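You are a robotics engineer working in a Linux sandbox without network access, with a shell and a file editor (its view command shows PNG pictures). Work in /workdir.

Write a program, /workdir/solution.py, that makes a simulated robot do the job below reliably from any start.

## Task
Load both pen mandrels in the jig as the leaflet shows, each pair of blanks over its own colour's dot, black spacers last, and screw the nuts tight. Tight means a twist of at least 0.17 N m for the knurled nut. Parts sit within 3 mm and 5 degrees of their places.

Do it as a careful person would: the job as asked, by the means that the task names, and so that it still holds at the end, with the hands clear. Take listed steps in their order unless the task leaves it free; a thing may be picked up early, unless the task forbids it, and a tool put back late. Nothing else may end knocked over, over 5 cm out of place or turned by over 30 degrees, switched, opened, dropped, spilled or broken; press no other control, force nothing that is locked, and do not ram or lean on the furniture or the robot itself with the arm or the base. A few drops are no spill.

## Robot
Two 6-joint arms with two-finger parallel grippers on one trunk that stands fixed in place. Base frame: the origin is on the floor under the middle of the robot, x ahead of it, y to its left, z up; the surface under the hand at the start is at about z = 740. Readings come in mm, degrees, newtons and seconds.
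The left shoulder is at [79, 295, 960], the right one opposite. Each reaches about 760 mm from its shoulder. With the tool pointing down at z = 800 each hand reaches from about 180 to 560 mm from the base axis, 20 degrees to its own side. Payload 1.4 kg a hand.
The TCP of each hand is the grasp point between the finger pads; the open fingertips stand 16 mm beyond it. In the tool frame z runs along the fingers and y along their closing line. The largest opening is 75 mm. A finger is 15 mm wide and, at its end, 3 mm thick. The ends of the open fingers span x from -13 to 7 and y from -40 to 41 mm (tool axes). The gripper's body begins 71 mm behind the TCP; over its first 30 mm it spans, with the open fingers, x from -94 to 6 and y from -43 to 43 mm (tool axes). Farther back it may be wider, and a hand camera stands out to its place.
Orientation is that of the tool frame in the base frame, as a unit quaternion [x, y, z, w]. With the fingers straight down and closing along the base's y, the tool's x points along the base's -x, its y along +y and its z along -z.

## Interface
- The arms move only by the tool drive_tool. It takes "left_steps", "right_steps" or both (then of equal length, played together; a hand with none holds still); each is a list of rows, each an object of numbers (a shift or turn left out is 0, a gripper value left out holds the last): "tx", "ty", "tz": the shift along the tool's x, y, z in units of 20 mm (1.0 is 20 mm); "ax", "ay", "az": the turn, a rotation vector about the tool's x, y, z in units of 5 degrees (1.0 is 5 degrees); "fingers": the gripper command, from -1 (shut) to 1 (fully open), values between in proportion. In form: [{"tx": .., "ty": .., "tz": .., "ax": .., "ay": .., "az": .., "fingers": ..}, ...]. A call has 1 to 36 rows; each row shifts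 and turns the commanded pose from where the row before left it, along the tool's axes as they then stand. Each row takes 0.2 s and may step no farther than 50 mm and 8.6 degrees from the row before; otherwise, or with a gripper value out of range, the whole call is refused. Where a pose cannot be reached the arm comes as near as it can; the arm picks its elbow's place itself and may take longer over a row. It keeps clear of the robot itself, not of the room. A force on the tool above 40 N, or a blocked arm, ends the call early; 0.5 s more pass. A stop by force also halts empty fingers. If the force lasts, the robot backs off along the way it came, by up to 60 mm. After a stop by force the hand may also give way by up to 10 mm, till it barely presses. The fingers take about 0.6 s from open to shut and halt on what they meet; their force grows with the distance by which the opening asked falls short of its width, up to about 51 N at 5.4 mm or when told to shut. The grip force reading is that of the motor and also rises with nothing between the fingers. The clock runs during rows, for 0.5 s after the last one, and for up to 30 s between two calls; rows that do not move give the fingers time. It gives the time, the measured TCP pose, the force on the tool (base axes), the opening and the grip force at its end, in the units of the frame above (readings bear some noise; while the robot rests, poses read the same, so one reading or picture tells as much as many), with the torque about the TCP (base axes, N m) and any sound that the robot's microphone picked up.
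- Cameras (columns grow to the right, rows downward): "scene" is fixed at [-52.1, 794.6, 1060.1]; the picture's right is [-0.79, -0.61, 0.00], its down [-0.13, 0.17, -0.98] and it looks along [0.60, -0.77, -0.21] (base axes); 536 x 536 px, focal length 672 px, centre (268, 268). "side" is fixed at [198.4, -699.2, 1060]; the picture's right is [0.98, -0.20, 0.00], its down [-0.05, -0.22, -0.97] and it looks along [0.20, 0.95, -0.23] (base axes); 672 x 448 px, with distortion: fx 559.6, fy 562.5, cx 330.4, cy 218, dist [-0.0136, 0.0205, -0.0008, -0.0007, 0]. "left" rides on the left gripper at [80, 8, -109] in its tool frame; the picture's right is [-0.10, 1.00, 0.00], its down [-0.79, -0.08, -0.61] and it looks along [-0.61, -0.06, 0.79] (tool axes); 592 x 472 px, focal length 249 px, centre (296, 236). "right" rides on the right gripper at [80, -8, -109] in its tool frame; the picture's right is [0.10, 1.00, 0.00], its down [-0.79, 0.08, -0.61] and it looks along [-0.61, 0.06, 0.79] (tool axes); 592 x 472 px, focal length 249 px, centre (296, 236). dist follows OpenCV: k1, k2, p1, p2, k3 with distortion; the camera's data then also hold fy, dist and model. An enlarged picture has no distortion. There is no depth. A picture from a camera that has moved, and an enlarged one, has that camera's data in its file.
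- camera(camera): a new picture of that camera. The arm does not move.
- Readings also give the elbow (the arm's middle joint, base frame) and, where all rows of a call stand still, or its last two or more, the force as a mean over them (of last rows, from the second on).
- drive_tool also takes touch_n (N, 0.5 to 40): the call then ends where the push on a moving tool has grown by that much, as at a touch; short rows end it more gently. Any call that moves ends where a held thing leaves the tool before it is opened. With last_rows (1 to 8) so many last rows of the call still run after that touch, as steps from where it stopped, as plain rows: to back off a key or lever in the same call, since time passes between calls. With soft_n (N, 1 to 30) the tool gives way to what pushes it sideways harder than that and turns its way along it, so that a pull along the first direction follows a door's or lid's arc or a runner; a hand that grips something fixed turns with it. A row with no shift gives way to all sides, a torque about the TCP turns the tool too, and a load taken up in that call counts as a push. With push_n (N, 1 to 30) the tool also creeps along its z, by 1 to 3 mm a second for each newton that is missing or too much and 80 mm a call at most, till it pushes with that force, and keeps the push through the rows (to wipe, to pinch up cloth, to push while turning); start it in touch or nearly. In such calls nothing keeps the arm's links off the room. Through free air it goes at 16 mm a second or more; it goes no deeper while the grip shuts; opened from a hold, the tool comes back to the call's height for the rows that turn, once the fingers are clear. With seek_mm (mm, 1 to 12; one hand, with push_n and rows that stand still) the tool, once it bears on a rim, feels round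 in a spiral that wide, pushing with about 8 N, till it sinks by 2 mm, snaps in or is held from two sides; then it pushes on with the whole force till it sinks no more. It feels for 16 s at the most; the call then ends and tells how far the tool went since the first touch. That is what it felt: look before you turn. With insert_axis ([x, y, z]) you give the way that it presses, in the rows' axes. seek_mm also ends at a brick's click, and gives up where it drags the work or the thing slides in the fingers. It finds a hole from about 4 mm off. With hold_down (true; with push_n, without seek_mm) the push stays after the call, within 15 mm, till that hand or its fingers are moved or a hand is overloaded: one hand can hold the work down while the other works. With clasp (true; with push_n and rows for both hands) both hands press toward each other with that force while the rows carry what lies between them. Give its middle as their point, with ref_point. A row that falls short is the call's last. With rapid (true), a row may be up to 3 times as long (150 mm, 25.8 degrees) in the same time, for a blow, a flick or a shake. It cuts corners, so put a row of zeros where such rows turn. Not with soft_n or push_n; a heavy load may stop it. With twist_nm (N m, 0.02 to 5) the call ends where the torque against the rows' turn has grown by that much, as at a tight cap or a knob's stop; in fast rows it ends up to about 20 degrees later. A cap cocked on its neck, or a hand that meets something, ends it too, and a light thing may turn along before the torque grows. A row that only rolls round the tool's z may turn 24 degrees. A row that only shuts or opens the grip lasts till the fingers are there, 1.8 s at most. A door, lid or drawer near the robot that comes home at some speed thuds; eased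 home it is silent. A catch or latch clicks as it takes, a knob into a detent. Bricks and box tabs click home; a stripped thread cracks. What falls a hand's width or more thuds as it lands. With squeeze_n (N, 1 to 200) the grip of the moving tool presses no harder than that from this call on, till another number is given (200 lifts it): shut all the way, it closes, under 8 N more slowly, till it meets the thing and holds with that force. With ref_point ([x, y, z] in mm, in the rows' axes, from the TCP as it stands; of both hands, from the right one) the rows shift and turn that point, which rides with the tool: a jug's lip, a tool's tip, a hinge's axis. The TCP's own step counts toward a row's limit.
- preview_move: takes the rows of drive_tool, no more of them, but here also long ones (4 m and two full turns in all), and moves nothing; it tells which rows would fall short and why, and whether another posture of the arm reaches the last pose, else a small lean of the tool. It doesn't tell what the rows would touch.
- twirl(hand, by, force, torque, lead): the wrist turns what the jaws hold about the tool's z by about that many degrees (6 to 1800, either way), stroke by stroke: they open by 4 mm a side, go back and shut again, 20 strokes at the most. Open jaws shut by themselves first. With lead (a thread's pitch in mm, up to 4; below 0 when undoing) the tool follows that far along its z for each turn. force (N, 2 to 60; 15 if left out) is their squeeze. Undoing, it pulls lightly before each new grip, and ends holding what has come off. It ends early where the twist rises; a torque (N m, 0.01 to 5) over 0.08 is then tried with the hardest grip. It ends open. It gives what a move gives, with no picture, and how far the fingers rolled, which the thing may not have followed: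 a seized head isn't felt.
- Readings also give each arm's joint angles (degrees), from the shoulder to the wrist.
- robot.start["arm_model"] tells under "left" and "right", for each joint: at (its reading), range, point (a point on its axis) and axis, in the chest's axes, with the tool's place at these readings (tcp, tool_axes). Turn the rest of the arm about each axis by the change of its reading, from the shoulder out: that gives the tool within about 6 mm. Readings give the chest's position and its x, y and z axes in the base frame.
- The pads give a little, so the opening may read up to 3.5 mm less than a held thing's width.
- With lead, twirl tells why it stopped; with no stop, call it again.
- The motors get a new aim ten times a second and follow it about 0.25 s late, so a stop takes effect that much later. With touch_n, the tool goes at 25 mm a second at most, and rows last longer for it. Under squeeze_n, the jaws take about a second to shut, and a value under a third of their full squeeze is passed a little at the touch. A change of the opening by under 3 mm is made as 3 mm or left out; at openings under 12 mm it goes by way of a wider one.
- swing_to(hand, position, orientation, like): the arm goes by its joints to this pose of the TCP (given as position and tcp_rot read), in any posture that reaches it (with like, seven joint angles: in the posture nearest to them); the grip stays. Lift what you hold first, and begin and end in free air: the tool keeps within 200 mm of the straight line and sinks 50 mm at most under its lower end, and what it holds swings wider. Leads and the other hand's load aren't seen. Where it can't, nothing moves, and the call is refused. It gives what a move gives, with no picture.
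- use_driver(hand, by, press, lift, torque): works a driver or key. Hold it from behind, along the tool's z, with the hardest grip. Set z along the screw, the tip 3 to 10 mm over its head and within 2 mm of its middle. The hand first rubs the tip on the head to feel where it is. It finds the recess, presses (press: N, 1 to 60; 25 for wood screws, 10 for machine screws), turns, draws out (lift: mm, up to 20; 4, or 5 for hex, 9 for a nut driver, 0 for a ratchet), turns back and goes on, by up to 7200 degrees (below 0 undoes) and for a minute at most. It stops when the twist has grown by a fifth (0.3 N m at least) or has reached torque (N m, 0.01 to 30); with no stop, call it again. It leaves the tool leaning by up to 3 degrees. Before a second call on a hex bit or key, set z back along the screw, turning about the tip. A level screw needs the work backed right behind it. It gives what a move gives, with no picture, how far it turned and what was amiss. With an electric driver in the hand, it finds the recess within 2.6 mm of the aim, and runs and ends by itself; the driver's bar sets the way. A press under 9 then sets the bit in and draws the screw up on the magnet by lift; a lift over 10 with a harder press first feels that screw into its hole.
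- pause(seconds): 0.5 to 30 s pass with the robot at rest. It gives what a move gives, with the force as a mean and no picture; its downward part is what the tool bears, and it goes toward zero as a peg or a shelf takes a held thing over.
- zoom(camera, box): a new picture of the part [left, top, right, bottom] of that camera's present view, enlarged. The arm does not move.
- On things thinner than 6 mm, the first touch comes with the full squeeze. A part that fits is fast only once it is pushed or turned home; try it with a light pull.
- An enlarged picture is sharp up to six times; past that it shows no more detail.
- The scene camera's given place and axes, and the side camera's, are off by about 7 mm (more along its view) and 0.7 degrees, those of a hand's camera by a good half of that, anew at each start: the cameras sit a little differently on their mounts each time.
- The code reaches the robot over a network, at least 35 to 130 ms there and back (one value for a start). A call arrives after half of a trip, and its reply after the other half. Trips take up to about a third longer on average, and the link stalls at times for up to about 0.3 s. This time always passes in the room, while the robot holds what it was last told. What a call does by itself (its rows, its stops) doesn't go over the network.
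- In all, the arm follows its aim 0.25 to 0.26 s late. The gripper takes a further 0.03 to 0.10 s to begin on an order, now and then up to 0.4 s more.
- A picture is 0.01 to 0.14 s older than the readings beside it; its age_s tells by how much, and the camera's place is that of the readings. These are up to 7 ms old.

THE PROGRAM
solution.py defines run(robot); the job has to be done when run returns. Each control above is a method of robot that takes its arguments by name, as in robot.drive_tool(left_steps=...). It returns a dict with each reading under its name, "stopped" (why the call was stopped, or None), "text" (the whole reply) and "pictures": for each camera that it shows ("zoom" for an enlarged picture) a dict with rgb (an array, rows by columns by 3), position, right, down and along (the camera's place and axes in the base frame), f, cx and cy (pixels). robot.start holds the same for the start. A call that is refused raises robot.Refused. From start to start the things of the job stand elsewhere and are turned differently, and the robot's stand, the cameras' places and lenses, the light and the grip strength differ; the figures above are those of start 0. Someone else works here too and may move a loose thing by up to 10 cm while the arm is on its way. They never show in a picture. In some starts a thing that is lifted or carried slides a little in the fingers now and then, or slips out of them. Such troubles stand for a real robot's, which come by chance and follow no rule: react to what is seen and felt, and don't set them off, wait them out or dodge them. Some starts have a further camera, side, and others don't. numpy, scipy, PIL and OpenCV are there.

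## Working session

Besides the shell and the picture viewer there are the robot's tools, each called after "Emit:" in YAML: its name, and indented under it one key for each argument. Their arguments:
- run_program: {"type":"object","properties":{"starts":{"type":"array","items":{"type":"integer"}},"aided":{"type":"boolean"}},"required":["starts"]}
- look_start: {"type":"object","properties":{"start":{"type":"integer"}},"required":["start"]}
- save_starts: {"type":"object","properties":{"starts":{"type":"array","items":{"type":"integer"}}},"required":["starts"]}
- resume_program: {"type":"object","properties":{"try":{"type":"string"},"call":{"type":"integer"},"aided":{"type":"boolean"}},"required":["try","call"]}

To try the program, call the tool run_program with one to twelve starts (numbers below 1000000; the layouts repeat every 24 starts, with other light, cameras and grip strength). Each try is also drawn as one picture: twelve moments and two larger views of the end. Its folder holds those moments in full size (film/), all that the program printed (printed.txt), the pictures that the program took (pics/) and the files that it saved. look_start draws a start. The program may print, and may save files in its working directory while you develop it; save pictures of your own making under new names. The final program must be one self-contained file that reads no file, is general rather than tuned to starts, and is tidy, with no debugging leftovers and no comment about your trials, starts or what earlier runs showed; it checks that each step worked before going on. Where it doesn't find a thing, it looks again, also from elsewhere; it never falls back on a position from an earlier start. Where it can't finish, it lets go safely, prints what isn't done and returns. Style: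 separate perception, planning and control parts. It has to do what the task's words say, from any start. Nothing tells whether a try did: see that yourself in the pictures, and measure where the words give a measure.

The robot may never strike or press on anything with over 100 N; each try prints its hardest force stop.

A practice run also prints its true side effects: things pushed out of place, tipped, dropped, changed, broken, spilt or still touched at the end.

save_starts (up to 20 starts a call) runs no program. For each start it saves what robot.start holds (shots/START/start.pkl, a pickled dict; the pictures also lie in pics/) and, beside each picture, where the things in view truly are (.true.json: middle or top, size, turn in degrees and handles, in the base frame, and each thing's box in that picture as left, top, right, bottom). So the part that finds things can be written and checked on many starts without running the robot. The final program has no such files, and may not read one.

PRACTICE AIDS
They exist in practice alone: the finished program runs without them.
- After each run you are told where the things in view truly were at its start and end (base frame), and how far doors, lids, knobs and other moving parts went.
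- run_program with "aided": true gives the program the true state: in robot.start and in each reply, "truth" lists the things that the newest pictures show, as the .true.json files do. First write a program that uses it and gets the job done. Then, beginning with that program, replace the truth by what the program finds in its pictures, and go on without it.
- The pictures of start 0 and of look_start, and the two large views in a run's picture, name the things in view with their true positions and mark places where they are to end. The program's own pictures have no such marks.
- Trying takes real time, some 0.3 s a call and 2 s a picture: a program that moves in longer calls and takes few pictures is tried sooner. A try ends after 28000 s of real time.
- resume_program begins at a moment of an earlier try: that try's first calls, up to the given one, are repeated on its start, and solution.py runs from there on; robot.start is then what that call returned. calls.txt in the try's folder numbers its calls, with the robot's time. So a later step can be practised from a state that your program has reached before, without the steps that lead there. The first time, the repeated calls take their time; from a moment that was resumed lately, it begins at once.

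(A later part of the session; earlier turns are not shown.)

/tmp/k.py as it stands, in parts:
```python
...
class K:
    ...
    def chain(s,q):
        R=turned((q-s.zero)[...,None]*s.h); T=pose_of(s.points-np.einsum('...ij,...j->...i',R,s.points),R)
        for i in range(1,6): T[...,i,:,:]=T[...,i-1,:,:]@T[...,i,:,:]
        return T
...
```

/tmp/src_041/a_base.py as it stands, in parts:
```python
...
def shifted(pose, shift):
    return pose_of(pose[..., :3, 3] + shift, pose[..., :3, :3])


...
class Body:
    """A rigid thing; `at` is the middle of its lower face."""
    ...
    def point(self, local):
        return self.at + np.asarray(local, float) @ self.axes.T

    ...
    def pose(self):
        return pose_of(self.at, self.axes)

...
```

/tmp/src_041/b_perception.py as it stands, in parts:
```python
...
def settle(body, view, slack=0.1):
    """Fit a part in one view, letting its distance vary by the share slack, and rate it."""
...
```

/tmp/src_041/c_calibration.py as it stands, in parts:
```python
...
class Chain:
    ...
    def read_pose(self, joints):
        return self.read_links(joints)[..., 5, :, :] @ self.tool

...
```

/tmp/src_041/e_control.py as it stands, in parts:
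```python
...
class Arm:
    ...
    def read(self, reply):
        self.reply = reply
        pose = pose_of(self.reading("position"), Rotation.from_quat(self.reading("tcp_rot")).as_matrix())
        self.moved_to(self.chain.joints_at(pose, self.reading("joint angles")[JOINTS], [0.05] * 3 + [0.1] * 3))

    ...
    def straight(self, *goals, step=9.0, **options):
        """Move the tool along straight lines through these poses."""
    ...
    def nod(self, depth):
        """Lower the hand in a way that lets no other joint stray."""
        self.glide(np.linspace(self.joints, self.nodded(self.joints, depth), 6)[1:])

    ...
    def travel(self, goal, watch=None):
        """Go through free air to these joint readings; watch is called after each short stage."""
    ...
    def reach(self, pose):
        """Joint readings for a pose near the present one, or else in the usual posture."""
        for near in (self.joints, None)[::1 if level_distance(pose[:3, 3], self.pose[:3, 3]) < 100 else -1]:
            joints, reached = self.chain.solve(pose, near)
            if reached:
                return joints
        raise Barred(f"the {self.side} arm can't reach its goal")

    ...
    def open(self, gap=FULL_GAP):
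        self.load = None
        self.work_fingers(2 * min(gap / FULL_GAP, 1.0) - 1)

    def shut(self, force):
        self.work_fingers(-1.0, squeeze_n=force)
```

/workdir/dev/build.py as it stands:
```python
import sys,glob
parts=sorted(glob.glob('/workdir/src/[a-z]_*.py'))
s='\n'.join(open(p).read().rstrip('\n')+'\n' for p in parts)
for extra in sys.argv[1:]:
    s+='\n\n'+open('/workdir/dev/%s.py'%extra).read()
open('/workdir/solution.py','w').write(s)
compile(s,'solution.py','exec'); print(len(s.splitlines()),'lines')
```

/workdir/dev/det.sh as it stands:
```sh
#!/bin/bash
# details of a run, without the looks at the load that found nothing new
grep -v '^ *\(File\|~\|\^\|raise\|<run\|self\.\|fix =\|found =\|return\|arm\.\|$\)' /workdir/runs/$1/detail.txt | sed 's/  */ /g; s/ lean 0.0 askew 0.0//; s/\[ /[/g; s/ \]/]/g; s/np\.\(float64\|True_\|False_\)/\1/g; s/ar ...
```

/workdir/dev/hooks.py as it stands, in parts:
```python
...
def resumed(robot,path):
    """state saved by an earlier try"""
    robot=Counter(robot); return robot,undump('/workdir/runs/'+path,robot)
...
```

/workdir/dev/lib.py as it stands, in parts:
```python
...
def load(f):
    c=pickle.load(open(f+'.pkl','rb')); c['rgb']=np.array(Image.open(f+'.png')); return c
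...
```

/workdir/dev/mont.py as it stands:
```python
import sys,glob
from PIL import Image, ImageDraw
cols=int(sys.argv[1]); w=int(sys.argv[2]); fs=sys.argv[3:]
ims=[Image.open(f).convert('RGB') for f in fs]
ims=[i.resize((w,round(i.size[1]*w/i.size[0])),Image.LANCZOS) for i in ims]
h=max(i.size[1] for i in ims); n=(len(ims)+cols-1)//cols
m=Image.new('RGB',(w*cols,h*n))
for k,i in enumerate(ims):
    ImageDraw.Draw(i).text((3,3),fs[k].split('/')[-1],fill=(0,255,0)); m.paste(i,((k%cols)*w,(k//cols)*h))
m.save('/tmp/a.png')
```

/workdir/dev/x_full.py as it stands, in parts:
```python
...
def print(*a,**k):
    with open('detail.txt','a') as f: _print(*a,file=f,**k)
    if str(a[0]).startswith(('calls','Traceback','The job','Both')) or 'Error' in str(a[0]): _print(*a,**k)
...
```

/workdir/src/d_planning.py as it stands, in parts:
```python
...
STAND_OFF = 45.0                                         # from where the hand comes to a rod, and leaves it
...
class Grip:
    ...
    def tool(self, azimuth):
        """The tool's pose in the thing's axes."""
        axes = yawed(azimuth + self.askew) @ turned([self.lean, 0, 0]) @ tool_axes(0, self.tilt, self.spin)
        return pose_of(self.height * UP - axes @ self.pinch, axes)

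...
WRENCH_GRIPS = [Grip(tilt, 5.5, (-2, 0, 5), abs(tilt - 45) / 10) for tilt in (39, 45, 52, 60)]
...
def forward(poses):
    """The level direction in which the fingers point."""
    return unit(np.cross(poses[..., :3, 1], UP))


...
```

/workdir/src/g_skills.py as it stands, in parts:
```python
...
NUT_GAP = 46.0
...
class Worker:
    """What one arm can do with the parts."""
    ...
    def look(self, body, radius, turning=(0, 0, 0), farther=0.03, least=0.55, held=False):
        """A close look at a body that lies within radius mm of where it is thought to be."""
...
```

```bash
cd /workdir; for s in 25 27 29 31 47; do echo "=== $s"; dev/det.sh 041_start$s | grep -E '^ >|Trying|Setback| !|review|INJECT' | sed 's/cost //; s/ see [0-9]* t [0-9]*//; s/np.float64//' | tail -n +3 | cut -c1-130; done
```

```text
=== 25
 > mandrel [553. 244.] l tilt 62 az 10.0 310.0 5.5 yellow call 150
 > steel [300. -64.] r tilt 45 az 50.0 30.0 4.9 yellow call 212
 INJECT steel [455. -67. 1058.] call 231 
 !1 deliver thread_part engage carry travel follow glide glide drive call 233 see 57 gap [20.6, 0.0]
Setback: the held thing left (on purpose).
 review 24 [('mandrel', ([487., -59., 873.]), False_, -1, 0.0)] ['steel']
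 !2 review review call 386 see 276 gap [20.6, 12.1]
=== 27
Trying again: the socket is not seen where it should be.
Trying again: the socket is not seen where it should be.
 !1 deliver insert_mandrel find_socket look call 141 see 25 gap [4.8, 75.0]
Setback: the socket is not seen where it should be.
 > mandrel [395. 14.] r tilt 62 az 260.0 20.0 5.1 yellow call 153
 > mandrel [560. 204.] l tilt 62 az 190.0 310.0 5.5 purple call 210
 > steel [450. -261.] r tilt 45 az 10.0 30.0 4.9 yellow call 261
 INJECT steel [501. -222. 885.] call 277 
 !2 deliver thread_part engage carry travel follow glide glide drive call 279 see 69 gap [20.5, 0.0]
Setback: the held thing left (on purpose).
 review 2 [('steel', ([508., -221., 746.]), False_, 0, float64(0.79))] []
 > steel [508. -221.] r tilt 45 az 10.0 30.0 4.9 yellow call 293
 INJECT steel [520. -209. 833.] call 305 
 !3 deliver thread_part engage carry travel follow glide glide drive call 307 see 92 gap [20.5, 0.0]
Setback: the held thing left (on purpose).
 review 2 [('steel', ([528., -209., 746.]), False_, 0, float64(0.78))] []
 > steel [528. -209.] r tilt 45 az 10.0 30.0 4.9 yellow call 324
 INJECT steel [528. -206. 810.] call 337 
 !4 deliver thread_part engage carry travel follow glide glide drive call 339 see 123 gap [20.5, 0.0]
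Setback: the held thing left (on purpose).
 review 2 [('steel', ([536., -204., 746.]), False_, 0, float64(0.76))] []
 > steel [536. -204.] r tilt 45 az 10.0 30.0 4.9 yellow call 355
 > steel [405. -48.] l tilt 45 az 310.0 330.0 5.0 purple call 384
 > yellow [398. -96.] r tilt 48 az 270.0 0.0 5.9 yellow call 414
 INJECT yellow [453. -49. 950.] call 429 
 !5 deliver thread_part engage carry travel follow glide glide drive call 431 see 168 gap [26.9, 0.0]
Setback: the held thing left (on purpose).
 review 24 [('steel', ([495., 7., 830.]), False_, 20, 0.68)] ['yellow']
 !6 review review call 545 see 243 gap [26.9, 12.0]
=== 29
 > steel [461. -211.] r tilt 45 az 10.0 20.0 4.9 yellow call 190
 INJECT steel [477. -116. 1038.] call 211 
 !1 deliver thread_part engage carry travel follow glide glide drive call 213 see 57 gap [20.4, 0.0]
Setback: the held thing left (on purpose).
 review 2 [('steel', ([613., -304., 746.]), False_, 0, float64(0.77))] []
 > steel [393. 17.] l tilt 45 az 320.0 330.0 5.0 purple call 239
 INJECT steel [410. -7. 937.] call 257 
 !2 deliver thread_part engage carry travel follow glide glide drive call 259 see 96 gap [0.0, 12.0]
Setback: the held thing left (on purpose).
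 review 2 [('steel', ([414., -74., 746.]), True_, 62, float64(0.77))] []
 > steel [583. -190.] r tilt 45 az 10.0 20.0 5.0 yellow call 284
 INJECT steel [583. -191. 878.] call 297 
 !3 deliver thread_part engage carry travel follow glide glide drive call 299 see 122 gap [12.0, 0.0]
Setback: the held thing left (on purpose).
 review 2 [('steel', ([588., -192., 746.]), False_, 0, float64(0.75))] []
 > steel [588. -192.] r tilt 45 az 10.0 20.0 5.1 yellow call 318
 > steel [613. -304.] r tilt 45 az 0.0 30.0 5.2 purple call 350
 > yellow [320. 197.] r tilt 48 az 0.0 0.0 5.6 yellow call 383
 INJECT yellow [335. 187. 849.] call 398 
 !4 deliver thread_part engage carry travel follow glide glide drive call 400 see 187 gap [12.0, 0.1]
Setback: the held thing left (on purpose).
 review 2 [('yellow', ([338., 189., 765.]), False_, 49, float64(0.96))] []
 > yellow [338. 189.] r tilt 48 az 0.0 0.0 5.7 yellow call 414
 > purple [407. 129.] l tilt 48 az 270.0 0.0 5.8 purple call 443
 INJECT purple [463. 93. 888.] call 464 
 !5 deliver thread_part engage carry travel follow glide glide drive call 466 see 208 gap [0.0, 32.9]
Setback: the held thing left (on purpose).
 review 2 [('purple', ([498., 64., 750.]), True_, 87, float64(0.92))] []
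 > purple [316. -77.] l tilt 48 az 270.0 0.0 6.0 purple call 478
 > brass [360. -44.] r tilt 45 az 40.0 20.0 4.9 yellow call 535
 INJECT brass [364. -46. 803.] call 552 
 !6 deliver thread_part engage carry travel follow glide glide drive call 554 see 236 gap [32.9, 0.0]
Setback: the held thing left (on purpose).
 review 2 [('brass', ([369., -42., 746.]), False_, 0, float64(0.92))] []
 > brass [369. -42.] r tilt 45 az 40.0 20.0 4.9 yellow call 567
 > brass [379. -98.] r tilt 45 az 30.0 30.0 5.0 purple call 596
 > yellow [543. 271.] l tilt 15 lean 0 askew 0 az 0.0 270.0 3.8 [330. -40.] call 629
 > yellow [331. -40.] r tilt 48 az 180.0 0.0 6.0 yellow call 652
 !7 call 693 see 288 gap [30.8, 32.9]
=== 31
 > steel [276. -73.] l tilt 45 az 300.0 320.0 4.9 purple call 173
 INJECT steel [379. -33. 1031.] call 193 
 !1 deliver thread_part engage carry travel follow glide glide drive call 195 see 44 gap [0.0, 75.0]
Setback: the held thing left (on purpose).
 review 15 [('steel', ([273., -74., 746.]), True_, -41, float64(0.64))] []
 > steel [557. -219.] r tilt 45 az 10.0 40.0 4.9 purple call 323
 INJECT steel [561. -175. 863.] call 342 
 !2 deliver thread_part engage carry travel follow glide glide drive call 344 see 299 gap [12.0, 0.0]
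Setback: the held thing left (on purpose).
 review 2 [('steel', ([567., -174., 746.]), False_, 0, float64(0.74))] []
 > steel [287. -21.] l tilt 45 az 310.0 320.0 5.0 purple call 357
 INJECT steel [381. -32. 1033.] call 376 
 !3 deliver thread_part engage carry travel follow glide glide drive call 378 see 319 gap [0.0, 12.0]
Setback: the held thing left (on purpose).
 review 24 [('steel', ([567., -174., 746.]), False_, 0, float64(0.74))] ['steel']
 !4 review review call 553 see 618 gap [12.0, 12.0]
=== 47
Setback: the steel slid in the fingers.
 > steel [637. 93.] l tilt 32 lean 0 askew 0.0 az 320.0 320.0 15.2 [430. 0.] call 123
 > mandrel [537. 298.] l tilt 62 az 170.0 350.0 5.2 purple call 143
 > mandrel [605. 297.] l tilt 62 az 190.0 310.0 6.0 yellow call 201
 > steel [430. 3.] l tilt 45 az 320.0 340.0 5.0 purple call 266
 INJECT steel [491. 19. 926.] call 281 
 !2 deliver thread_part engage carry travel follow glide glide drive call 283 see 66 gap [0.0, 75.0]
Setback: the held thing left (on purpose).
 review 24 [('mandrel', ([540., -8., 873.]), False_, 0, 0.0)] ['steel']
 !3 review review call 432 see 306 gap [12.0, 75.0]
```

```bash
cd /workdir; for p in 036_start11:805 036_start14:234 036_start7:969 040_start14:112; do d=${p%:*}; n=${p#*:}; echo "== $d"; awk -v n=$n '$1>=n-7 && $1<=n' runs/$d/readings.txt | cut -c1-120; done; grep -c "held thing left" runs/041*/readings.txt; grep -l "held thing left" runs/0[23]*/readings.txt runs/0[23]*/calls.txt 2>/dev/null
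```

```text
== 036_start11
799 1558.6 drive r n7  p[ 590.3 -115.2  753.1] F[-2. -0.  1.] T[ 0.02 -0.01  0.  ] gap 36.6 g 0  
800 1560.2 drive r n2 {'squeeze_n': 30} p[ 590.3 -115.1  753. ] F[-3. -1.  2.] T[ 0.04 -0.01  0.03] gap 23.6 g 27  
801 1562.2 drive r n7  p[ 590.7 -115.5  786.8] F[-1. -0. -2.] T[0.01 0.   0.  ] gap 23.6 g 27  
803 1563.2 swing r n0  p[ 590.3 -115.   786.7] F[-0.  1. -3.] T[-0.01 -0.01 -0.02] gap 23.6 g 27  
804 1565.8 drive r n36  p[585.9 -64.1 840.6] F[ 2.  0. -2.] T[ 0.02 -0.02 -0.05] gap 0.0 g 39 stopped in row 8 (right ha
805 1566.6 swing r n0  p[585.1 -65.3 839.2] F[0. 0. 0.] T[-0.01 -0.02 -0.01] gap 0.0 g 38  
== 036_start14
227 432.5 drive l n4 {'rapid': True} p[450.5  96.3 767.7] F[0. 0. 0.] T[ 0.04 -0.03  0.01] gap 24.5 g 0  
228 434.5 drive l n7  p[447.2  97.  760.8] F[-2.  1.  1.] T[ 0.06  0.03 -0.02] gap 24.5 g 0  
229 436.2 drive l n2 {'squeeze_n': 22} p[447.1  96.7 760.8] F[-1. -0.  4.] T[-0.02  0.02  0.02] gap 11.8 g 20  
230 438.2 drive l n7  p[447.6  97.7 796.2] F[-2.  0. -2.] T[0.04 0.01 0.03] gap 11.8 g 20  
232 439.1 swing l n0  p[447.8  97.6 796.4] F[ 0. -0. -1.] T[ 0.   -0.01 -0.01] gap 11.8 g 21  
233 445.6 drive l n35  p[ 498.3  110.9 1085.7] F[-3.  2. -2.] T[ 0.03  0.03 -0.02] gap 0.0 g 45 stopped in row 29 (left 
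234 446.4 swing l n0  p[ 498.6  111.3 1086.2] F[-0. -0.  1.] T[0.01 0.   0.02] gap 0.0 g 44  
== 036_start7
962 1738.4 swing r n0  p[ 435.     2.2 1093.3] F[-2. -2. -2.] T[ 0.01 -0.04 -0.05] gap 11.2 g 25  
963 1740.5 drive r n8  p[ 438.2    3.1 1043. ] F[3. 2. 2.] T[-0.01  0.   -0.01] gap 11.2 g 25  
966 1743.5 drive r n9  p[ 436.1    4.1 1091.2] F[-2. -1. -2.] T[ 0.04 -0.07 -0.05] gap 11.2 g 25  
967 1744.3 swing r n0  p[ 436.2    4.5 1091.7] F[-2. -2. -2.] T[ 0.03 -0.01 -0.02] gap 11.2 g 25  
968 1751.0 drive r n35  p[313.3   7.8 820.6] F[-1.  0.  1.] T[-0.06  0.01  0.04] gap 0.0 g 0 stopped in row 29 (right ha
969 1751.8 swing r n0  p[312.9   8.2 820.8] F[-0. -0. -0.] T[-0.03 -0.03  0.  ] gap 0.0 g 0  
== 040_start14
105 248.9 drive r n8  p[611.3 -25.2 800.4] F[ 0. -0. -2.] T[-0.02 -0.02  0.  ] gap 12.1 g 20  
107 249.9 swing r n0  p[611.5 -25.  800.7] F[ 2.  1. -2.] T[-0.02 -0.01 -0.04] gap 12.1 g 19  
108 258.0 drive r n36  p[451.  -88.2 813.3] F[ 0. -0.  0.] T[-0.02  0.04  0.02] gap 12.1 g 19  
109 259.6 drive r n5  p[431.5 -90.6 798.6] F[1. 0. 1.] T[0.   0.03 0.02] gap 12.1 g 19  
111 261.3 drive r n7  p[434.1 -88.3 777.7] F[0. 1. 1.] T[-0.03  0.04  0.02] gap 0.0 g 44 stopped in row 6 (right hand): 
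112 262.1 swing r n0  p[434.3 -89.1 777.6] F[-0.  0. -1.] T[ 0.01 -0.06  0.02] gap 0.0 g 44  
runs/041_start25/readings.txt:0
runs/041_start27/readings.txt:0
runs/041_start29/readings.txt:0
runs/041_start31/readings.txt:0
runs/041_start33/readings.txt:0
runs/041_start35/readings.txt:0
runs/041_start45/readings.txt:2
runs/041_start47/readings.txt:0
runs/036_start11/readings.txt
runs/036_start14/readings.txt
runs/036_start7/readings.txt
```

```bash
cd /workdir; for s in 33 35 45; do echo "=== $s"; dev/det.sh 041_start$s | grep -E '^ >|Trying|Setback| !|review|INJECT' | sed 's/cost //; s/ see [0-9]* t [0-9]*//; s/np.float64//; s/float64//' | grep -v "on purpose\|engage carry" | tail -n +3 | cut -c1-110; done
```

```text
=== 33
 > mandrel [550. 209.] l tilt 62 az 10.0 310.0 6.2 yellow call 147
 > steel [374. -66.] r tilt 45 az 40.0 20.0 4.9 yellow call 221
 INJECT steel [420. -92. 1037.] call 240 
 review 3 [('steel', ([346., -60., 746.]), True_, 69, (0.71))] []
 > steel [312. -100.] l tilt 45 az 320.0 320.0 4.9 purple call 273
 INJECT steel [422. -70. 918.] call 294 
 review 2 [('steel', ([429., -77., 746.]), False_, 0, (0.83))] []
 > steel [299. -188.] l tilt 45 az 300.0 320.0 5.1 purple call 316
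 INJECT steel [436. -97. 948.] call 338 
 review 11 [('steel', ([313., -73., 746.]), True_, 153, (0.66))] []
 > steel [345. -24.] r tilt 45 az 70.0 20.0 5.3 yellow call 412
 > steel [429. -77.] r tilt 45 az 0.0 40.0 5.9 purple call 439
 > purple [624. 298.] l tilt 48 az 0.0 0.0 6.7 purple call 486
 INJECT purple [623. 245. 859.] call 505 
 review 2 [('purple', ([628., 245., 765.]), False_, 10, (0.97))] []
 > yellow [386. 252.] r tilt 48 az 0.0 0.0 7.7 yellow call 518
 INJECT yellow [476. 38. 1055.] call 533 
 review 4 [('yellow', ([651., 239., 750.]), True_, 138, (0.92))] []
 > purple [319. 16.] r tilt 48 az 90.0 0.0 8.1 purple call 556
 > yellow [286. 154.] r tilt 48 az 90.0 0.0 5.6 yellow call 595
 > brass [534. -265.] r tilt 45 az 10.0 20.0 4.9 yellow call 625
 INJECT brass [518. -162. 1038.] call 640 
 review 2 [('brass', ([525., -161., 746.]), False_, 0, (0.92))] []
 > brass [407. 66.] r tilt 45 az 40.0 20.0 5.0 yellow call 662
 > brass [525. -161.] r tilt 45 az 90.0 40.0 6.1 purple call 691
 > purple [628. 245.] l tilt 32 lean 0 askew 0 az 0.0 270.0 5.5 [310. 20.] call 724
 > purple [311. 18.] l tilt 48 az 0.0 0.0 6.4 purple call 753
 > yellow [667. 257.] l tilt 90 lean 0.0 askew 42 az 90.0 90.0 11.4 [366.7 78.6] call 788
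 review 2 [('yellow', ([354., 59., 750.]), True_, 138, (0.98))] []
 > yellow [371. 78.] l tilt 58 az 90.0 270.0 5.2 [310. 20.] call 817
 review 2 [('yellow', ([314., 17., 765.]), False_, 91, (0.98))] []
 > yellow [314. 17.] r tilt 48 az 0.0 0.0 5.8 yellow call 857
 > steel [316. -68.] l tilt 76 lean 0.0 askew 0 az 90.0 310.0 8.5 [310. 20.] call 891
 !7 take3 take take take come_from_above look call 899 see 432 gap [24.7, 32.9]
Setback: the steel is not seen where it should be.
 review 2 [('steel', ([313., -72., 746.]), True_, 57, (0.7))] []
 > steel [318. -75.] r tilt 68 lean 0.0 askew 0 az 90.0 50.0 4.4 [350. 60.] call 920
 review 2 [('steel', ([353., 61., 746.]), False_, 0, (0.85))] []
 > steel [353. 61.] r tilt 45 az 50.0 20.0 4.9 yellow call 955
 > steel [351. -62.] r tilt 68 lean 0.0 askew 0 az 90.0 40.0 5.0 [350. -40.] call 989
 !8 take3 take take take come_from_above look call 993 see 519 gap [36.7, 24.3]
Setback: the steel is not seen where it should be.
 review 3 [('steel', ([346., -61., 746.]), True_, 70, (0.67))] []
 > steel [351. -62.] r tilt 68 lean 0.0 askew 0 az 90.0 40.0 8.0 [350. -40.] call 1018
 !9 take3 take take take come_from_above look call 1023 see 568 gap [36.7, 24.5]
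Setback: the steel is not seen where it should be.
 review 3 [('steel', ([346., -60., 746.]), True_, 70, (0.74))] []
 > steel [351. -62.] r tilt 68 lean 0.0 askew 0 az 90.0 40.0 11.0 [350. -40.] call 1047
 !10 take3 take take take come_from_above look call 1052 see 613 gap [36.7, 24.5]
Setback: the steel is not seen where it should be.
 review 2 [('steel', ([346., -59., 746.]), True_, 70, (0.67))] []
 > steel [352. -61.] r tilt 68 lean 0.0 askew 0 az 90.0 40.0 14.0 [350. -40.] call 1071
 review 2 [('steel', ([353., -39., 746.]), False_, 0, (0.85))] []
 > steel [353. -39.] l tilt 45 az 310.0 320.0 4.9 purple call 1102
 > spacer [327. -225.] r tilt 45 az 50.0 20.0 5.6 yellow call 1133
 INJECT spacer [353. -226. 817.] call 1149 
 review 2 [('spacer', ([427., -283., 748.]), True_, -132, (0.8))] []
 > spacer [560. 30.] l tilt 25 lean -10 askew 0.0 az 340.0 310.0 12.6 [350. 0.] call 1165
 > spacer [351. -1.] r tilt 45 az 70.0 20.0 4.9 yellow call 1188
 > spacer [421. -278.] r tilt 68 lean 0.0 askew 0 az 90.0 40.0 4.0 [350. -40.] call 1220
 review 2 [('spacer', ([349., -41., 748.]), False_, 0, (0.93))] []
 > spacer [349. -41.] l tilt 45 az 310.0 320.0 4.9 purple call 1254
 > nut [381. -133.] r tilt 45 az 30.0 70.0 5.4 yellow call 1283
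 INJECT nut [423. -118. 908.] call 1315 
 review 2 [('nut', ([427., -110., 746.]), False_, 0, (0.85))] []
 > nut [427. -110.] r tilt 45 az 0.0 70.0 5.9 yellow call 1338
 !13 deliver start_nut see_seated call 1375 see 806 gap [29.4, 46.4]
Setback: the nut is not seen on the rod.
 review 24 [('spacer', ([490., 13., 966.]), False_, 11, 0.69)] ['nut']
 !14 review review call 1489 see 881 gap [29.4, 58.3]
=== 35
Trying again: the mandrel is not in its socket.
 > mandrel [506. 255.] l tilt 62 az 10.0 310.0 5.3 yellow call 204
 > steel [495. -193.] r tilt 45 az 30.0 40.0 5.0 yellow call 267
 INJECT steel [502. -126. 960.] call 286 
 review 2 [('steel', ([509., -123., 746.]), False_, 0, (0.79))] []
 > steel [509. -123.] r tilt 45 az 20.0 40.0 5.0 yellow call 305
 INJECT steel [519. -121. 837.] call 319 
 review 2 [('steel', ([528., -118., 746.]), False_, 0, (0.82))] []
 > steel [528. -118.] r tilt 45 az 20.0 40.0 5.0 yellow call 333
 INJECT steel [536. -101. 1062.] call 347 
 review 2 [('steel', ([657., -60., 746.]), True_, 108, (0.71))] []
 > steel [362. 216.] l tilt 45 az 330.0 330.0 5.2 purple call 362
 > steel [350. -228.] r tilt 45 az 40.0 40.0 5.2 yellow call 402
 > yellow [325. -13.] r tilt 48 az 0.0 0.0 5.6 yellow call 440
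 INJECT yellow [358. -9. 880.] call 456 
 review 2 [('yellow', ([363., -4., 765.]), False_, 48, (0.99))] []
 > yellow [363. -4.] r tilt 48 az 0.0 0.0 5.7 yellow call 469
 > purple [309. -136.] l tilt 48 az 180.0 0.0 6.2 purple call 512
 INJECT purple [330. -123. 856.] call 532 
 review 2 [('purple', ([347., -93., 750.]), True_, 29, (0.92))] []
 > purple [505. 364.] l tilt 43 az 0.0 0.0 6.7 purple call 548
 > brass [237. -173.] l tilt 45 az 280.0 330.0 5.0 purple call 576
 INJECT brass [428. 47. 1038.] call 590 
 review 2 [('brass', ([378., 8., 746.]), False_, 0, (0.92))] []
 > brass [378. 8.] l tilt 45 az 0.0 330.0 5.7 purple call 612
 > purple [359. -115.] r tilt 58 az 90.0 90.0 9.0 [310. 20.] call 661
 !7 take3 take take take come_from_above look call 668 see 242 gap [30.3, 29.9]
Setback: the purple is not seen where it should be.
 review 2 [('purple', ([345., -94., 750.]), True_, 30, (0.74))] []
 > purple [358. -115.] r tilt 58 az 90.0 90.0 12.0 [310. 20.] call 679
 !8 take3 take take take come_from_above look call 683 see 251 gap [30.3, 29.9]
Setback: the purple is not seen where it should be.
 review 2 [('purple', ([327., -110., 750.]), True_, 44, (1.0))] []
 > brass [334. -72.] l tilt 45 az 260.0 320.0 7.8 yellow call 694
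 > yellow [577. 329.] l tilt 52 az 270.0 0.0 9.7 yellow call 746
 > purple [344. -128.] r tilt 58 az 90.0 90.0 11.0 [330. 40.] call 790
 review 2 [('purple', ([335., 44., 765.]), False_, 0, (0.98))] []
 > purple [335. 44.] l tilt 48 az 270.0 0.0 6.2 purple call 823
 > steel [573. -15.] r tilt 45 az 70.0 40.0 6.2 yellow call 859
 > steel [662. -59.] r tilt 48 lean 0.0 askew 0 az 90.0 90.0 12.2 [312.02 5.12] call 891
 review 3 [('steel', ([312., 3., 746.]), True_, 69, (0.59))] []
 > steel [317. 1.] r tilt 68 lean 0.0 askew 0 az 90.0 50.0 4.2 [310. -40.] call 938
 !9 take3 take take take come_from_above look call 945 see 390 gap [32.6, 25.2]
Setback: the steel is not seen where it should be.
 review 2 [('steel', ([311., 3., 746.]), True_, 159, (0.64))] []
 > steel [313. 8.] l tilt 68 lean 0.0 askew 0 az 90.0 310.0 3.9 [310. 0.] call 966
 review 2 [('steel', ([307., 3., 746.]), False_, 0, (0.86))] []
 > steel [307. 3.] l tilt 45 az 310.0 330.0 4.9 purple call 996
 > spacer [408. -213.] r tilt 45 az 20.0 40.0 4.9 yellow call 1046
 INJECT spacer [438. -188. 847.] call 1064 
 review 2 [('spacer', ([445., -185., 748.]), False_, 0, (0.91))] []
 > spacer [445. -185.] r tilt 45 az 20.0 40.0 4.9 yellow call 1085
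 > spacer [535. -63.] r tilt 45 az 80.0 50.0 5.7 purple call 1130
 > nut [373. -119.] r tilt 45 az 30.0 90.0 4.9 yellow call 1159
 !11 take3 take take take come_from_above look call 1163 see 539 gap [27.2, 36.4]
Setback: the nut is not seen where it should be.
 review 2 [('nut', ([470., -135., 746.]), False_, 0, (0.88))] []
 > nut [470. -135.] r tilt 45 az 30.0 90.0 4.9 yellow call 1174
 INJECT nut [469. -133. 858.] call 1189 
 review 2 [('nut', ([455., -128., 746.]), False_, 0, (0.83))] []
 > nut [455. -128.] r tilt 45 az 40.0 90.0 5.1 yellow call 1202
 !13 deliver start_nut see_seated call 1241 see 571 gap [27.2, 46.2]
Setback: the nut is not seen on the rod.
 review 24 [('spacer', ([442., 59., 967.]), False_, -30, 0.67)] ['nut']
 !14 review review call 1349 see 618 gap [27.2, 58.5]
=== 45
Trying again: the mandrel is not in its socket.
 > steel [437. -162.] r tilt 45 az 20.0 40.0 4.9 yellow call 217
 INJECT steel [450. -148. 827.] call 247 
 review 2 [('steel', ([458., -145., 746.]), False_, 0, (0.84))] []
 > steel [458. -145.] r tilt 45 az 20.0 40.0 4.9 yellow call 269
 INJECT steel [472. -122. 845.] call 286 
 review 2 [('steel', ([478., -120., 746.]), False_, 0, (0.77))] []
 > steel [478. -120.] r tilt 45 az 30.0 40.0 4.9 yellow call 304
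 INJECT steel [483. -56. 987.] call 318 
 review 2 [('steel', ([494., -101., 746.]), False_, 0, (0.83))] []
 > steel [401. 233.] l tilt 45 az 350.0 320.0 5.1 yellow call 346
 > steel [553. -43.] r tilt 45 az 50.0 50.0 6.3 purple call 405
 > yellow [308. 31.] l tilt 48 az 270.0 0.0 5.6 yellow call 448
 INJECT yellow [324. 22. 849.] call 467 
 review 2 [('yellow', ([328., 18., 765.]), False_, 40, (0.94))] []
 > yellow [328. 18.] l tilt 48 az 270.0 0.0 5.6 yellow call 480
 > purple [578. 4.] r tilt 45 lean 0 askew 0 az 0.0 90.0 6.2 [330. 60.] call 517
 > purple [331. 63.] l tilt 48 az 180.0 0.0 6.3 purple call 543
 INJECT purple [388. 101. 998.] call 562 
 review 2 [('purple', ([248., 58., 750.]), True_, 87, (0.98))] []
 > purple [273. 56.] r tilt 90 lean 0.0 askew 0 az 90.0 90.0 4.1 [267.11 -95.17] call 584
 review 2 [('purple', ([274., -117., 750.]), True_, -173, (0.99))] []
 > purple [271. -92.] r tilt 58 az 90.0 90.0 5.1 [330. 60.] call 611
 review 2 [('purple', ([336., 63., 765.]), False_, -2, (0.96))] []
 > purple [336. 63.] l tilt 48 az 270.0 0.0 6.5 purple call 643
 > brass [340. 112.] l tilt 45 az 330.0 320.0 4.9 yellow call 678
 !6 take3 take take take lift look_at_load find_held_part call 695 see 295 gap [14.0, 30.8]
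Setback: the brass is not seen in the hand.
 > brass [339. 113.] r tilt 45 az 50.0 40.0 4.9 yellow call 709
 INJECT brass [354. 106. 833.] call 730 
 review 2 [('brass', ([359., 113., 746.]), False_, 0, (0.9))] []
 > brass [359. 113.] r tilt 45 az 50.0 40.0 4.9 yellow call 747
 > brass [365. -126.] l tilt 45 az 310.0 330.0 5.0 purple call 773
 > yellow [540. 65.] l tilt 52 az 270.0 0.0 13.6 yellow call 831
 > purple [581. 56.] l tilt 48 az 270.0 0.0 7.0 purple call 876
 > steel [494. -101.] r tilt 45 az 90.0 40.0 6.6 yellow call 939
 > steel [494. -89.] r tilt 45 az 40.0 50.0 5.7 purple call 970
 !8 take3 take take take come_from_above look call 974 see 377 gap [32.8, 24.2]
Setback: the steel is not seen where it should be.
 review 2 [('steel', ([505., -111., 746.]), True_, 98, (0.69))] []
 > steel [510. -110.] r tilt 76 lean 0.0 askew 0 az 90.0 90.0 5.1 [335.44 0.81] call 992
 review 2 [('steel', ([333., 4., 746.]), True_, 99, (0.7))] []
 > steel [339. 5.] l tilt 68 lean 0.0 askew 0 az 90.0 310.0 4.8 [330. 0.] call 1029
 review 2 [('steel', ([334., -5., 746.]), False_, 0, (0.89))] []
 > steel [334. -5.] l tilt 45 az 310.0 330.0 4.9 purple call 1068
 > spacer [278. -47.] l tilt 45 az 300.0 320.0 4.9 yellow call 1113
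 INJECT spacer [431. -12. 1039.] call 1131 
 review 2 [('spacer', ([277., 71., 748.]), True_, -166, (0.81))] []
 > spacer [374. -54.] r tilt 45 az 30.0 40.0 5.0 yellow call 1160
 > spacer [275. 78.] l tilt 68 lean 0.0 askew 0 az 90.0 310.0 3.7 [310. 0.] call 1190
 review 2 [('spacer', ([311., 1., 748.]), False_, 0, (0.9))] []
 > spacer [311. 1.] l tilt 45 az 310.0 330.0 4.9 purple call 1232
 > nut [332. -169.] l tilt 45 az 300.0 30.0 5.0 purple call 1281
 INJECT nut [342. -150. 818.] call 1293 
 review 2 [('nut', ([346., -156., 746.]), False_, 0, (0.84))] []
 > nut [346. -156.] l tilt 45 az 300.0 30.0 5.0 purple call 1310
Setback: the left arm was stopped: stopped in row 15 (left hand): the held thing left the tool; the commanded 
 review 6 [('nut', ([338., -71., 752.]), True_, -11, (0.7))] []
 > nut [225. -230.] l tilt 45 az 270.0 30.0 5.3 purple call 1371
 > screw l 45 40.0 call 1416
 > nut [337. -76.] r tilt 76 lean 0.0 askew 0 az 90.0 50.0 7.4 [310. 0.] call 1541
 review 2 [('nut', ([315., 6., 746.]), False_, 0, (0.85))] []
 > nut [315. 6.] r tilt 45 az 50.0 90.0 5.3 yellow call 1574
Setback: the right arm was stopped: stopped in row 6 (right hand): the held thing left the tool; the commanded
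 review 2 [('nut', ([284., 34., 746.]), False_, 0, (0.81))] []
 > nut [284. 34.] r tilt 45 az 60.0 90.0 5.3 yellow call 1604
 > screw r 45 100.0 call 1648
```

```bash
cd /workdir; dev/det.sh 041_start33 | tail -14 | cut -c1-120; cd runs; python3 ../dev/mont.py 4 380 041_start33/see_{804,805,806,807}.jpg 041_start35/see_{569,570,571,572}.jpg
```

```text
 pick [0.39 -0.55 0.75]
 engage -0.4 [0.39 -0.8 -8.64] [-0. 0.]
 seated 0.67 [-0.15 0.1 -5.61] yaw -20
 seated 0.53 [-0.75 -2.21 -5.25] yaw -20
 seated 0.48 [-0.88 -4.15 -5.1] yaw -20
 !13 deliver start_nut see_seated call 1375 see 806 gap [29.4, 46.4]
Setback: the nut is not seen on the rod.
 seated 0.67 [-0.31 0.71 -5.08] yaw -20
 seated 0.70 [-0.19 0.43 -5.27] yaw -20
 seated 0.66 [0.21 -1.04 -5.77] yaw -20
 review 24 [('spacer', ([490., 13., 966.]), False_, 11, 0.69)] ['nut']
 !14 review review call 1489 see 881 gap [29.4, 58.3]
The job is not done: a thing is not found again (nut).
calls 1493 setbacks 14 t 2478 real 1297 [7, 7] [False, False]
```

View /tmp/a.png

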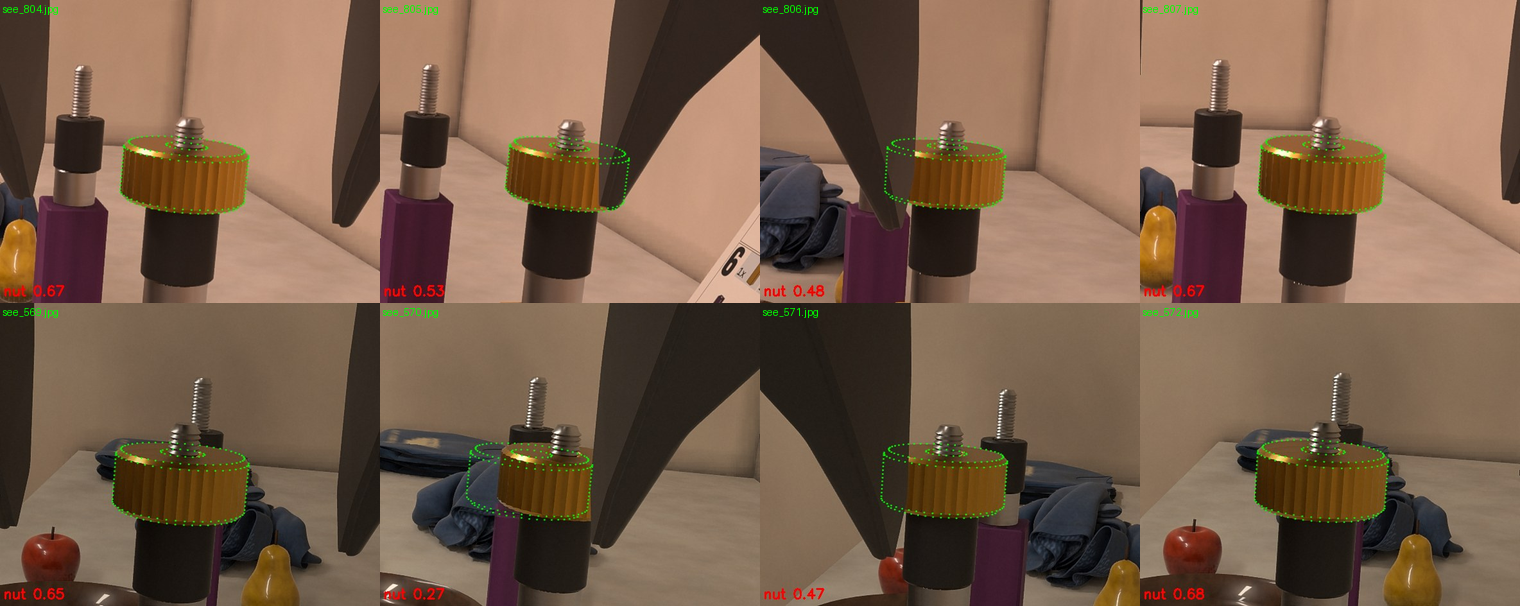

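```bash
cd /workdir; for f in runs/03[56]*/detail.txt runs/041*/detail.txt; do awk -v f=$f '/^  > nut/{n=1;next} /^  > /{n=0} n&&/engage|seated|INJECT/{printf "%s %s\n", substr(f,6,12), $0}' $f | sed 's/  */ /g' | cut -c1-90 | awk '/seated|INJECT/{print}' ; done | head -50; awk '$1>=1355 && $1<=1372' runs/041_start33/readings.txt | cut -c1-140
```

```text
035_start1/d seated 0.71 [-0.47 1.69 0.38] yaw -10
035_start1/d seated 0.69 [1.06 0.35 0.15] yaw 0
035_start2/d seated 0.79 [ 0.37 -0.14 0.19] yaw 0
035_start2/d seated 0.69 [ 1.71 1.55 -0.14] yaw 10
035_start3/d seated 0.69 [-0.37 2.77 -1. ] yaw 30
035_start3/d seated 0.71 [ 0.47 -0.44 0.4 ] yaw -20
035_start5/d seated 0.69 [ 1.08 -0.58 3.85] yaw -10
035_start5/d seated 0.70 [0.33 0.01 1.38] yaw -10
036_start11/ seated 0.74 [0.43 0.53 0.18] yaw -30
036_start11/ seated 0.78 [0.66 0.28 0.3 ] yaw 30
036_start12/ seated 0.69 [-0.34 -1.61 -0.1 ] yaw 10
036_start12/ seated 0.69 [0.2 0.11 0.77] yaw -30
036_start13/ seated 0.69 [0.55 1.06 0.35] yaw -0
036_start13/ seated 0.73 [-0.06 0.44 -0.05] yaw -20
036_start4/d seated 0.74 [-0.35 0.86 0.35] yaw -40
036_start4/d seated 0.70 [ 0.44 0.22 -0.35] yaw 30
036_start6/d seated 0.72 [-0.77 0.69 -0.12] yaw 40
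036_start6/d seated 0.71 [-0.8 -0.64 0.31] yaw -30
036_start8/d seated 0.71 [0.36 0.43 0.86] yaw -10
036_start8/d seated 0.69 [-0.7 0.77 0.66] yaw -20
041_start33/ INJECT nut [ 423. -118. 908.] call 1315 
041_start33/ seated 0.67 [-0.15 0.1 -5.61] yaw -20
041_start33/ seated 0.53 [-0.75 -2.21 -5.25] yaw -20
041_start33/ seated 0.48 [-0.88 -4.15 -5.1 ] yaw -20
041_start33/ !13 deliver start_nut see_seated call 1375 see 806 gap [29.4, 46.4]
041_start33/ seated 0.67 [-0.31 0.71 -5.08] yaw -20
041_start33/ seated 0.70 [-0.19 0.43 -5.27] yaw -20
041_start33/ seated 0.66 [ 0.21 -1.04 -5.77] yaw -20
041_start35/ INJECT nut [ 469. -133. 858.] call 1189 
041_start35/ seated 0.65 [-0.13 -0.59 -6.05] yaw -40
041_start35/ seated 0.47 [ 0.67 -1.5 -6.03] yaw -40
041_start35/ !13 deliver start_nut see_seated call 1241 see 571 gap [27.2, 46.2]
041_start35/ seated 0.68 [-0.05 0.15 -5.63] yaw 0
041_start35/ seated 0.68 [ 0.28 -0.03 -6.18] yaw 0
041_start35/ seated 0.69 [ 0.67 -0.34 -6.07] yaw 0
041_start45/ INJECT nut [ 342. -150. 818.] call 1293 
041_start45/ seated 0.68 [ 0.45 -0.34 -0.33] yaw 29
041_start45/ seated 0.73 [-0.31 0.25 0.35] yaw 30
1356 2226.1 swing r n0  p[ 422.4 -117.1  790.1] F[ 0. -0. -2.] T[ 0.   -0.02 -0.01] gap 22.2 g 30  
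1357 2234.0 drive r n36  p[ 434.5 -103.5 1004.6] F[-3. -1. -2.] T[ 0.   -0.02 -0.03] gap 22.2 g 30  
1358 2237.9 drive r n17  p[ 493.2 -112.7 1027.1] F[-4. -0. -3.] T[0.03 0.02 0.03] gap 22.2 g 30  
1360 2239.6 drive r n5  p[ 492.  -114.1 1011.7] F[ 4.  2. -0.] T[-0.06  0.03 -0.02] gap 22.2 g 31  
1363 2241.9 drive r n7  p[ 493.5 -113.2  995.3] F[0. 0. 2.] T[-0.07  0.04  0.  ] gap 22.2 g 30  
1364 2243.8 drive r n7  p[ 494.  -113.1  990.3] F[-0.  0.  0.] T[-0.06  0.03 -0.02] gap 22.2 g 30  
1365 2248.2 drive r n19 {'twist_nm': 0.13} p[ 484.1 -106.1  991.6] F[-4. -2. -2.] T[ 0.05 -0.02  0.06] gap 22.2 g 30  
1366 2249.3 drive r n2  p[ 484.1 -106.   991.8] F[-2. -3. -1.] T[0.04 0.01 0.05] gap 46.4 g 0  
1367 2252.9 drive r n15  p[ 493.  -112.1  990.6] F[-4.  0. -1.] T[-0.01  0.02 -0.07] gap 46.4 g 0  
1368 2255.1 drive r n8  p[ 478.3 -154.1  992.9] F[3. 1. 0.] T[-0.02  0.03 -0.07] gap 46.4 g 0  
1370 2256.0 swing r n0  p[ 478.2 -154.1  992.8] F[4. 0. 1.] T[-0.01  0.   -0.03] gap 46.4 g 0  
1371 2257.9 drive r n7  p[ 450.5 -158.   995.9] F[ 2. -0.  1.] T[0.03 0.07 0.  ] gap 46.4 g 0  
```

```bash
cd /workdir; python3 - <<'EOF'
import json,glob
f=sorted(glob.glob('shots/0/*/*.true.json')+glob.glob('shots/0/*.true.json'))[0]
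d=json.load(open(f)); 
for t in (d if isinstance(d,list) else d.get('things',d)):
    if 'nut' in str(t): print(t)
EOF
for p in 036_start12 036_start13 041_start45 041_start35; do echo == $p; n=$(grep -n "twist_nm" runs/$p/readings.txt | head -1 | cut -d: -f1); sed -n "$((n-3)),$((n+1))p" runs/$p/readings.txt | cut -c1-130; done; cd runs; grep -A8 "> nut" 041_start33/detail.txt | cut -c1-120 | tail -12;  grep -A8 "> nut" 041_start35/detail.txt | cut -c1-120 | tail -9
```

```text
{'name': 'knurled nut', 'centre': [298.0, -175.0, 745.0], 'size': [25.0, 25.0, 11.0], 'yaw': 119.0, 'tilt': 0, 'foot_top_z': [740.0, 751.0]}
{'name': 'knurled nut', 'centre': [407.0, -80.0, 745.0], 'size': [25.0, 25.0, 11.0], 'yaw': -141.0, 'tilt': 0, 'foot_top_z': [740.0, 751.0], 'box': [77, 190, 99, 208]}
== 036_start12
772 1274.6 drive l n4 {'rapid': True} p[ 432.1   97.4 1019.1] F[-1. -0. -0.] T[ 0.01  0.03 -0.01] gap 23.3 g 29  
774 1276.8 drive l n7  p[ 433.2   95.7 1001.1] F[-2.  2. -2.] T[-0.01  0.01  0.03] gap 22.2 g 28  
775 1278.8 drive l n7  p[434.1  95.1 999.4] F[-3.  3. -0.] T[-0.03  0.02 -0.03] gap 22.2 g 29  
776 1283.3 drive l n19 {'twist_nm': 0.13} p[ 433.7  110.3 1007.2] F[-2.  1. -2.] T[-0.03 -0.06  0.08] gap 22.2 g 29  
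777 1284.6 drive l n2  p[ 433.7  110.2 1007.3] F[-3.  1. -1.] T[ 0.   -0.05  0.05] gap 46.2 g 0  
== 036_start13
618 1030.6 drive l n4 {'rapid': True} p[ 434.8  107.  1013.7] F[ 1. -0. -0.] T[ 0.   -0.03  0.02] gap 22.3 g 29  
620 1032.7 drive l n7  p[436.1 106.2 999.9] F[-1.  1.  0.] T[ 0.01  0.   -0.01] gap 22.3 g 28  
621 1034.6 drive l n7  p[436.9 105.1 994.9] F[-3.  1.  0.] T[-0.01  0.02 -0.02] gap 22.3 g 29  
622 1043.0 drive l n19 {'twist_nm': 0.13} p[437.6 116.1 992.2] F[-3.  0. -0.] T[0.09 0.05 0.1 ] gap 22.3 g 29  
623 1044.2 drive l n2  p[436.7 113.8 992.7] F[-2.  0. -2.] T[0.04 0.   0.06] gap 46.3 g 0  
== 041_start45
1408 2246.3 drive l n4 {'rapid': True} p[ 438.7  108.3 1011.4] F[ 0.  0. -1.] T[-0.01  0.01  0.  ] gap 22.2 g 28  
1410 2248.4 drive l n7  p[440.6 106.9 995.4] F[-0.  1.  1.] T[-0.03  0.05 -0.02] gap 22.2 g 28  
1411 2250.4 drive l n7  p[440.8 106.8 995.3] F[-3.  2.  3.] T[-0.03  0.11  0.01] gap 22.2 g 29  
1412 2256.9 drive l n19 {'twist_nm': 0.13} p[441.6 113.  990.6] F[-3. -0. -0.] T[0.   0.03 0.08] gap 22.2 g 28  
1413 2258.0 drive l n2  p[442.  113.1 989.9] F[-3. -1. -2.] T[ 0.05 -0.01  0.04] gap 46.4 g 0  
== 041_start35
1227 2045.9 drive r n4 {'rapid': True} p[ 441.7  -62.8 1009.3] F[-1. -0. -1.] T[-0.03  0.03 -0.01] gap 22.4 g 28  
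1229 2048.1 drive r n7  p[443.4 -62.6 995.4] F[-1.  0.  1.] T[-0.02  0.01  0.02] gap 22.4 g 29  
1230 2050.2 drive r n7  p[443.9 -62.4 989.9] F[-2. -1. -0.] T[-0.05  0.01  0.03] gap 22.4 g 29  
1231 2054.6 drive r n19 {'twist_nm': 0.13} p[437.2 -56.8 996.5] F[-2. -3. -2.] T[ 0.02 -0.01  0.02] gap 22.4 g 29  
1232 2055.8 drive r n2  p[437.1 -56.5 996.8] F[-2. -3. -1.] T[ 0.03 -0.01  0.05] gap 46.2 g 0  
   !12 deliver start_nut engage carry travel follow glide glide drive call 1317 see 779 gap [29.4, 0.0]
Setback: the held thing left (on purpose).
   review 2 [('nut', array([ 427., -110.,  746.]), np.False_, 0, np.float64(0.85))] []
  > nut [ 427. -110.] r tilt 45 lean 0.0 askew 0.0 az 0.0 70.0 cost 5.9 yellow call 1338 see 794 t 2199
   pick [ 0.39 -0.55  0.75]
   load [-0.   0.2 -0.8] [-0.  0. -0.] 0.63
   load [-0.1 -0.3  0.1] [ 0.1 -0.1 -0.1] 0.62
   engage -0.4 [ 0.39 -0.8  -8.64] [-0.  0.]
   seated 0.67 [-0.15  0.1  -5.61] yaw -20
   seated 0.53 [-0.75 -2.21 -5.25] yaw -20
   seated 0.48 [-0.88 -4.15 -5.1 ] yaw -20
   !13 deliver start_nut see_seated call 1375 see 806 gap [29.4, 46.4]
  > nut [ 455. -128.] r tilt 45 lean 0.0 askew 0.0 az 40.0 90.0 cost 5.1 yellow call 1202 see 559 t 2004
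   pick [-0.04 -0.95  0.22]
   load [-0.6 -0.   0.1] [-0.   0.   0.1] 0.67
   load [ 0.1  0.8 -0.2] [-0.  0.  0.] 0.64
   engage -0.4 [ 0.57 -0.63 -7.71] [ 0.4 -0.4 -0.1  0.2]
   seated 0.65 [-0.13 -0.59 -6.05] yaw -40
   seated 0.47 [ 0.67 -1.5  -6.03] yaw -40
   !13 deliver start_nut see_seated call 1241 see 571 gap [27.2, 46.2]
Setback: the nut is not seen on the rod.
```

```bash
cd /workdir; awk '$1>=1232 && $1<=1244' runs/041_start35/readings.txt | cut -c1-100; cat > dev/x_nut.py <<'EOF'
def tell(robot,what):
    r=robot.camera(camera='right'); print(what,[(t['centre'],t['yaw'],t['tilt']) for t in r['truth'] if 'nut' in t['name'] and t['centre'][2]>800],[(t['centre']) for t in r['truth'] if 'spacer' in t['name']], r['right_position'],r['right_wrist_force'])
def run(robot):
    robot,J=resumed(robot,'041_start35/job.pkl'); W=J.world
    for a in J.arms:
        a.robot=robot; a.read(robot.start); a.aim=a.joints; a.command=a.chain.read_pose(a.joints); a.load=None
    arm=J.arms[1]; w=Worker(arm,W); stack=[s for s in W.stacks if s.colour=='yellow'][0]
    tell(robot,'start')
    nut=Body('nut',stack.bodies[0].point([0,0,223.5])); tool=WRENCH_GRIPS[1].tool(W.jig.yaw+90.)
    arm.open(NUT_GAP); arm.travel(arm.reach(shifted(nut.pose@tool,-STAND_OFF*forward(tool))))
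    nut=w.look(nut,8,least=.3).body; arm.straight(nut.pose@tool); arm.settle(nut.pose@tool,1.5,2.,2.)
    arm.shut(22); tell(robot,'shut')
    arm.nod(-4); tell(robot,'up4'); arm.nod(-4); tell(robot,'up8'); arm.nod(-4); tell(robot,'up12')
    for k in range(7):
        arm.nod(2); tell(robot,'down%d'%(2*k+2))
    arm.open(NUT_GAP); tell(robot,'open')
EOF
python3 dev/build.py hooks x_nut
```

```text
1232 2055.8 drive r n2  p[437.1 -56.5 996.8] F[-2. -3. -1.] T[ 0.03 -0.01  0.05] gap 46.2 g 0  
1233 2059.4 drive r n15  p[444.3 -62.1 989.5] F[-2.  0. -1.] T[-0.04 -0.04  0.02] gap 46.2 g 0  
1234 2061.6 drive r n8  p[ 443.3 -106.5  988.5] F[4. 1. 1.] T[-0.05 -0.01 -0.06] gap 46.2 g 0  
1236 2062.6 swing r n0  p[ 442.7 -106.6  988.9] F[3. 1. 1.] T[-0.05  0.   -0.04] gap 46.2 g 0  
1237 2064.6 drive r n7  p[ 418.5 -120.7  990. ] F[3. 1. 2.] T[-0.04  0.   -0.06] gap 46.2 g 0  
1239 2065.7 swing r n0  p[ 418.5 -121.   989. ] F[3. 2. 1.] T[-0.03  0.01 -0.03] gap 46.2 g 0  
1240 2068.3 drive r n10  p[ 467.7 -121.   987. ] F[-4.  1. -2.] T[-0.04 -0.02 -0.06] gap 46.2 g 0  
1243 2069.9 drive r n2  p[ 467.3 -120.7  986.6] F[-3.  1. -0.] T[-0.04  0.   -0.01] gap 58.5 g 0  
1244 2072.4 drive r n9  p[ 466.7 -165.  1006.7] F[-4.  0. -1.] T[-0.06 -0.03 -0.01] gap 58.5 g 0  
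3129 lines
```

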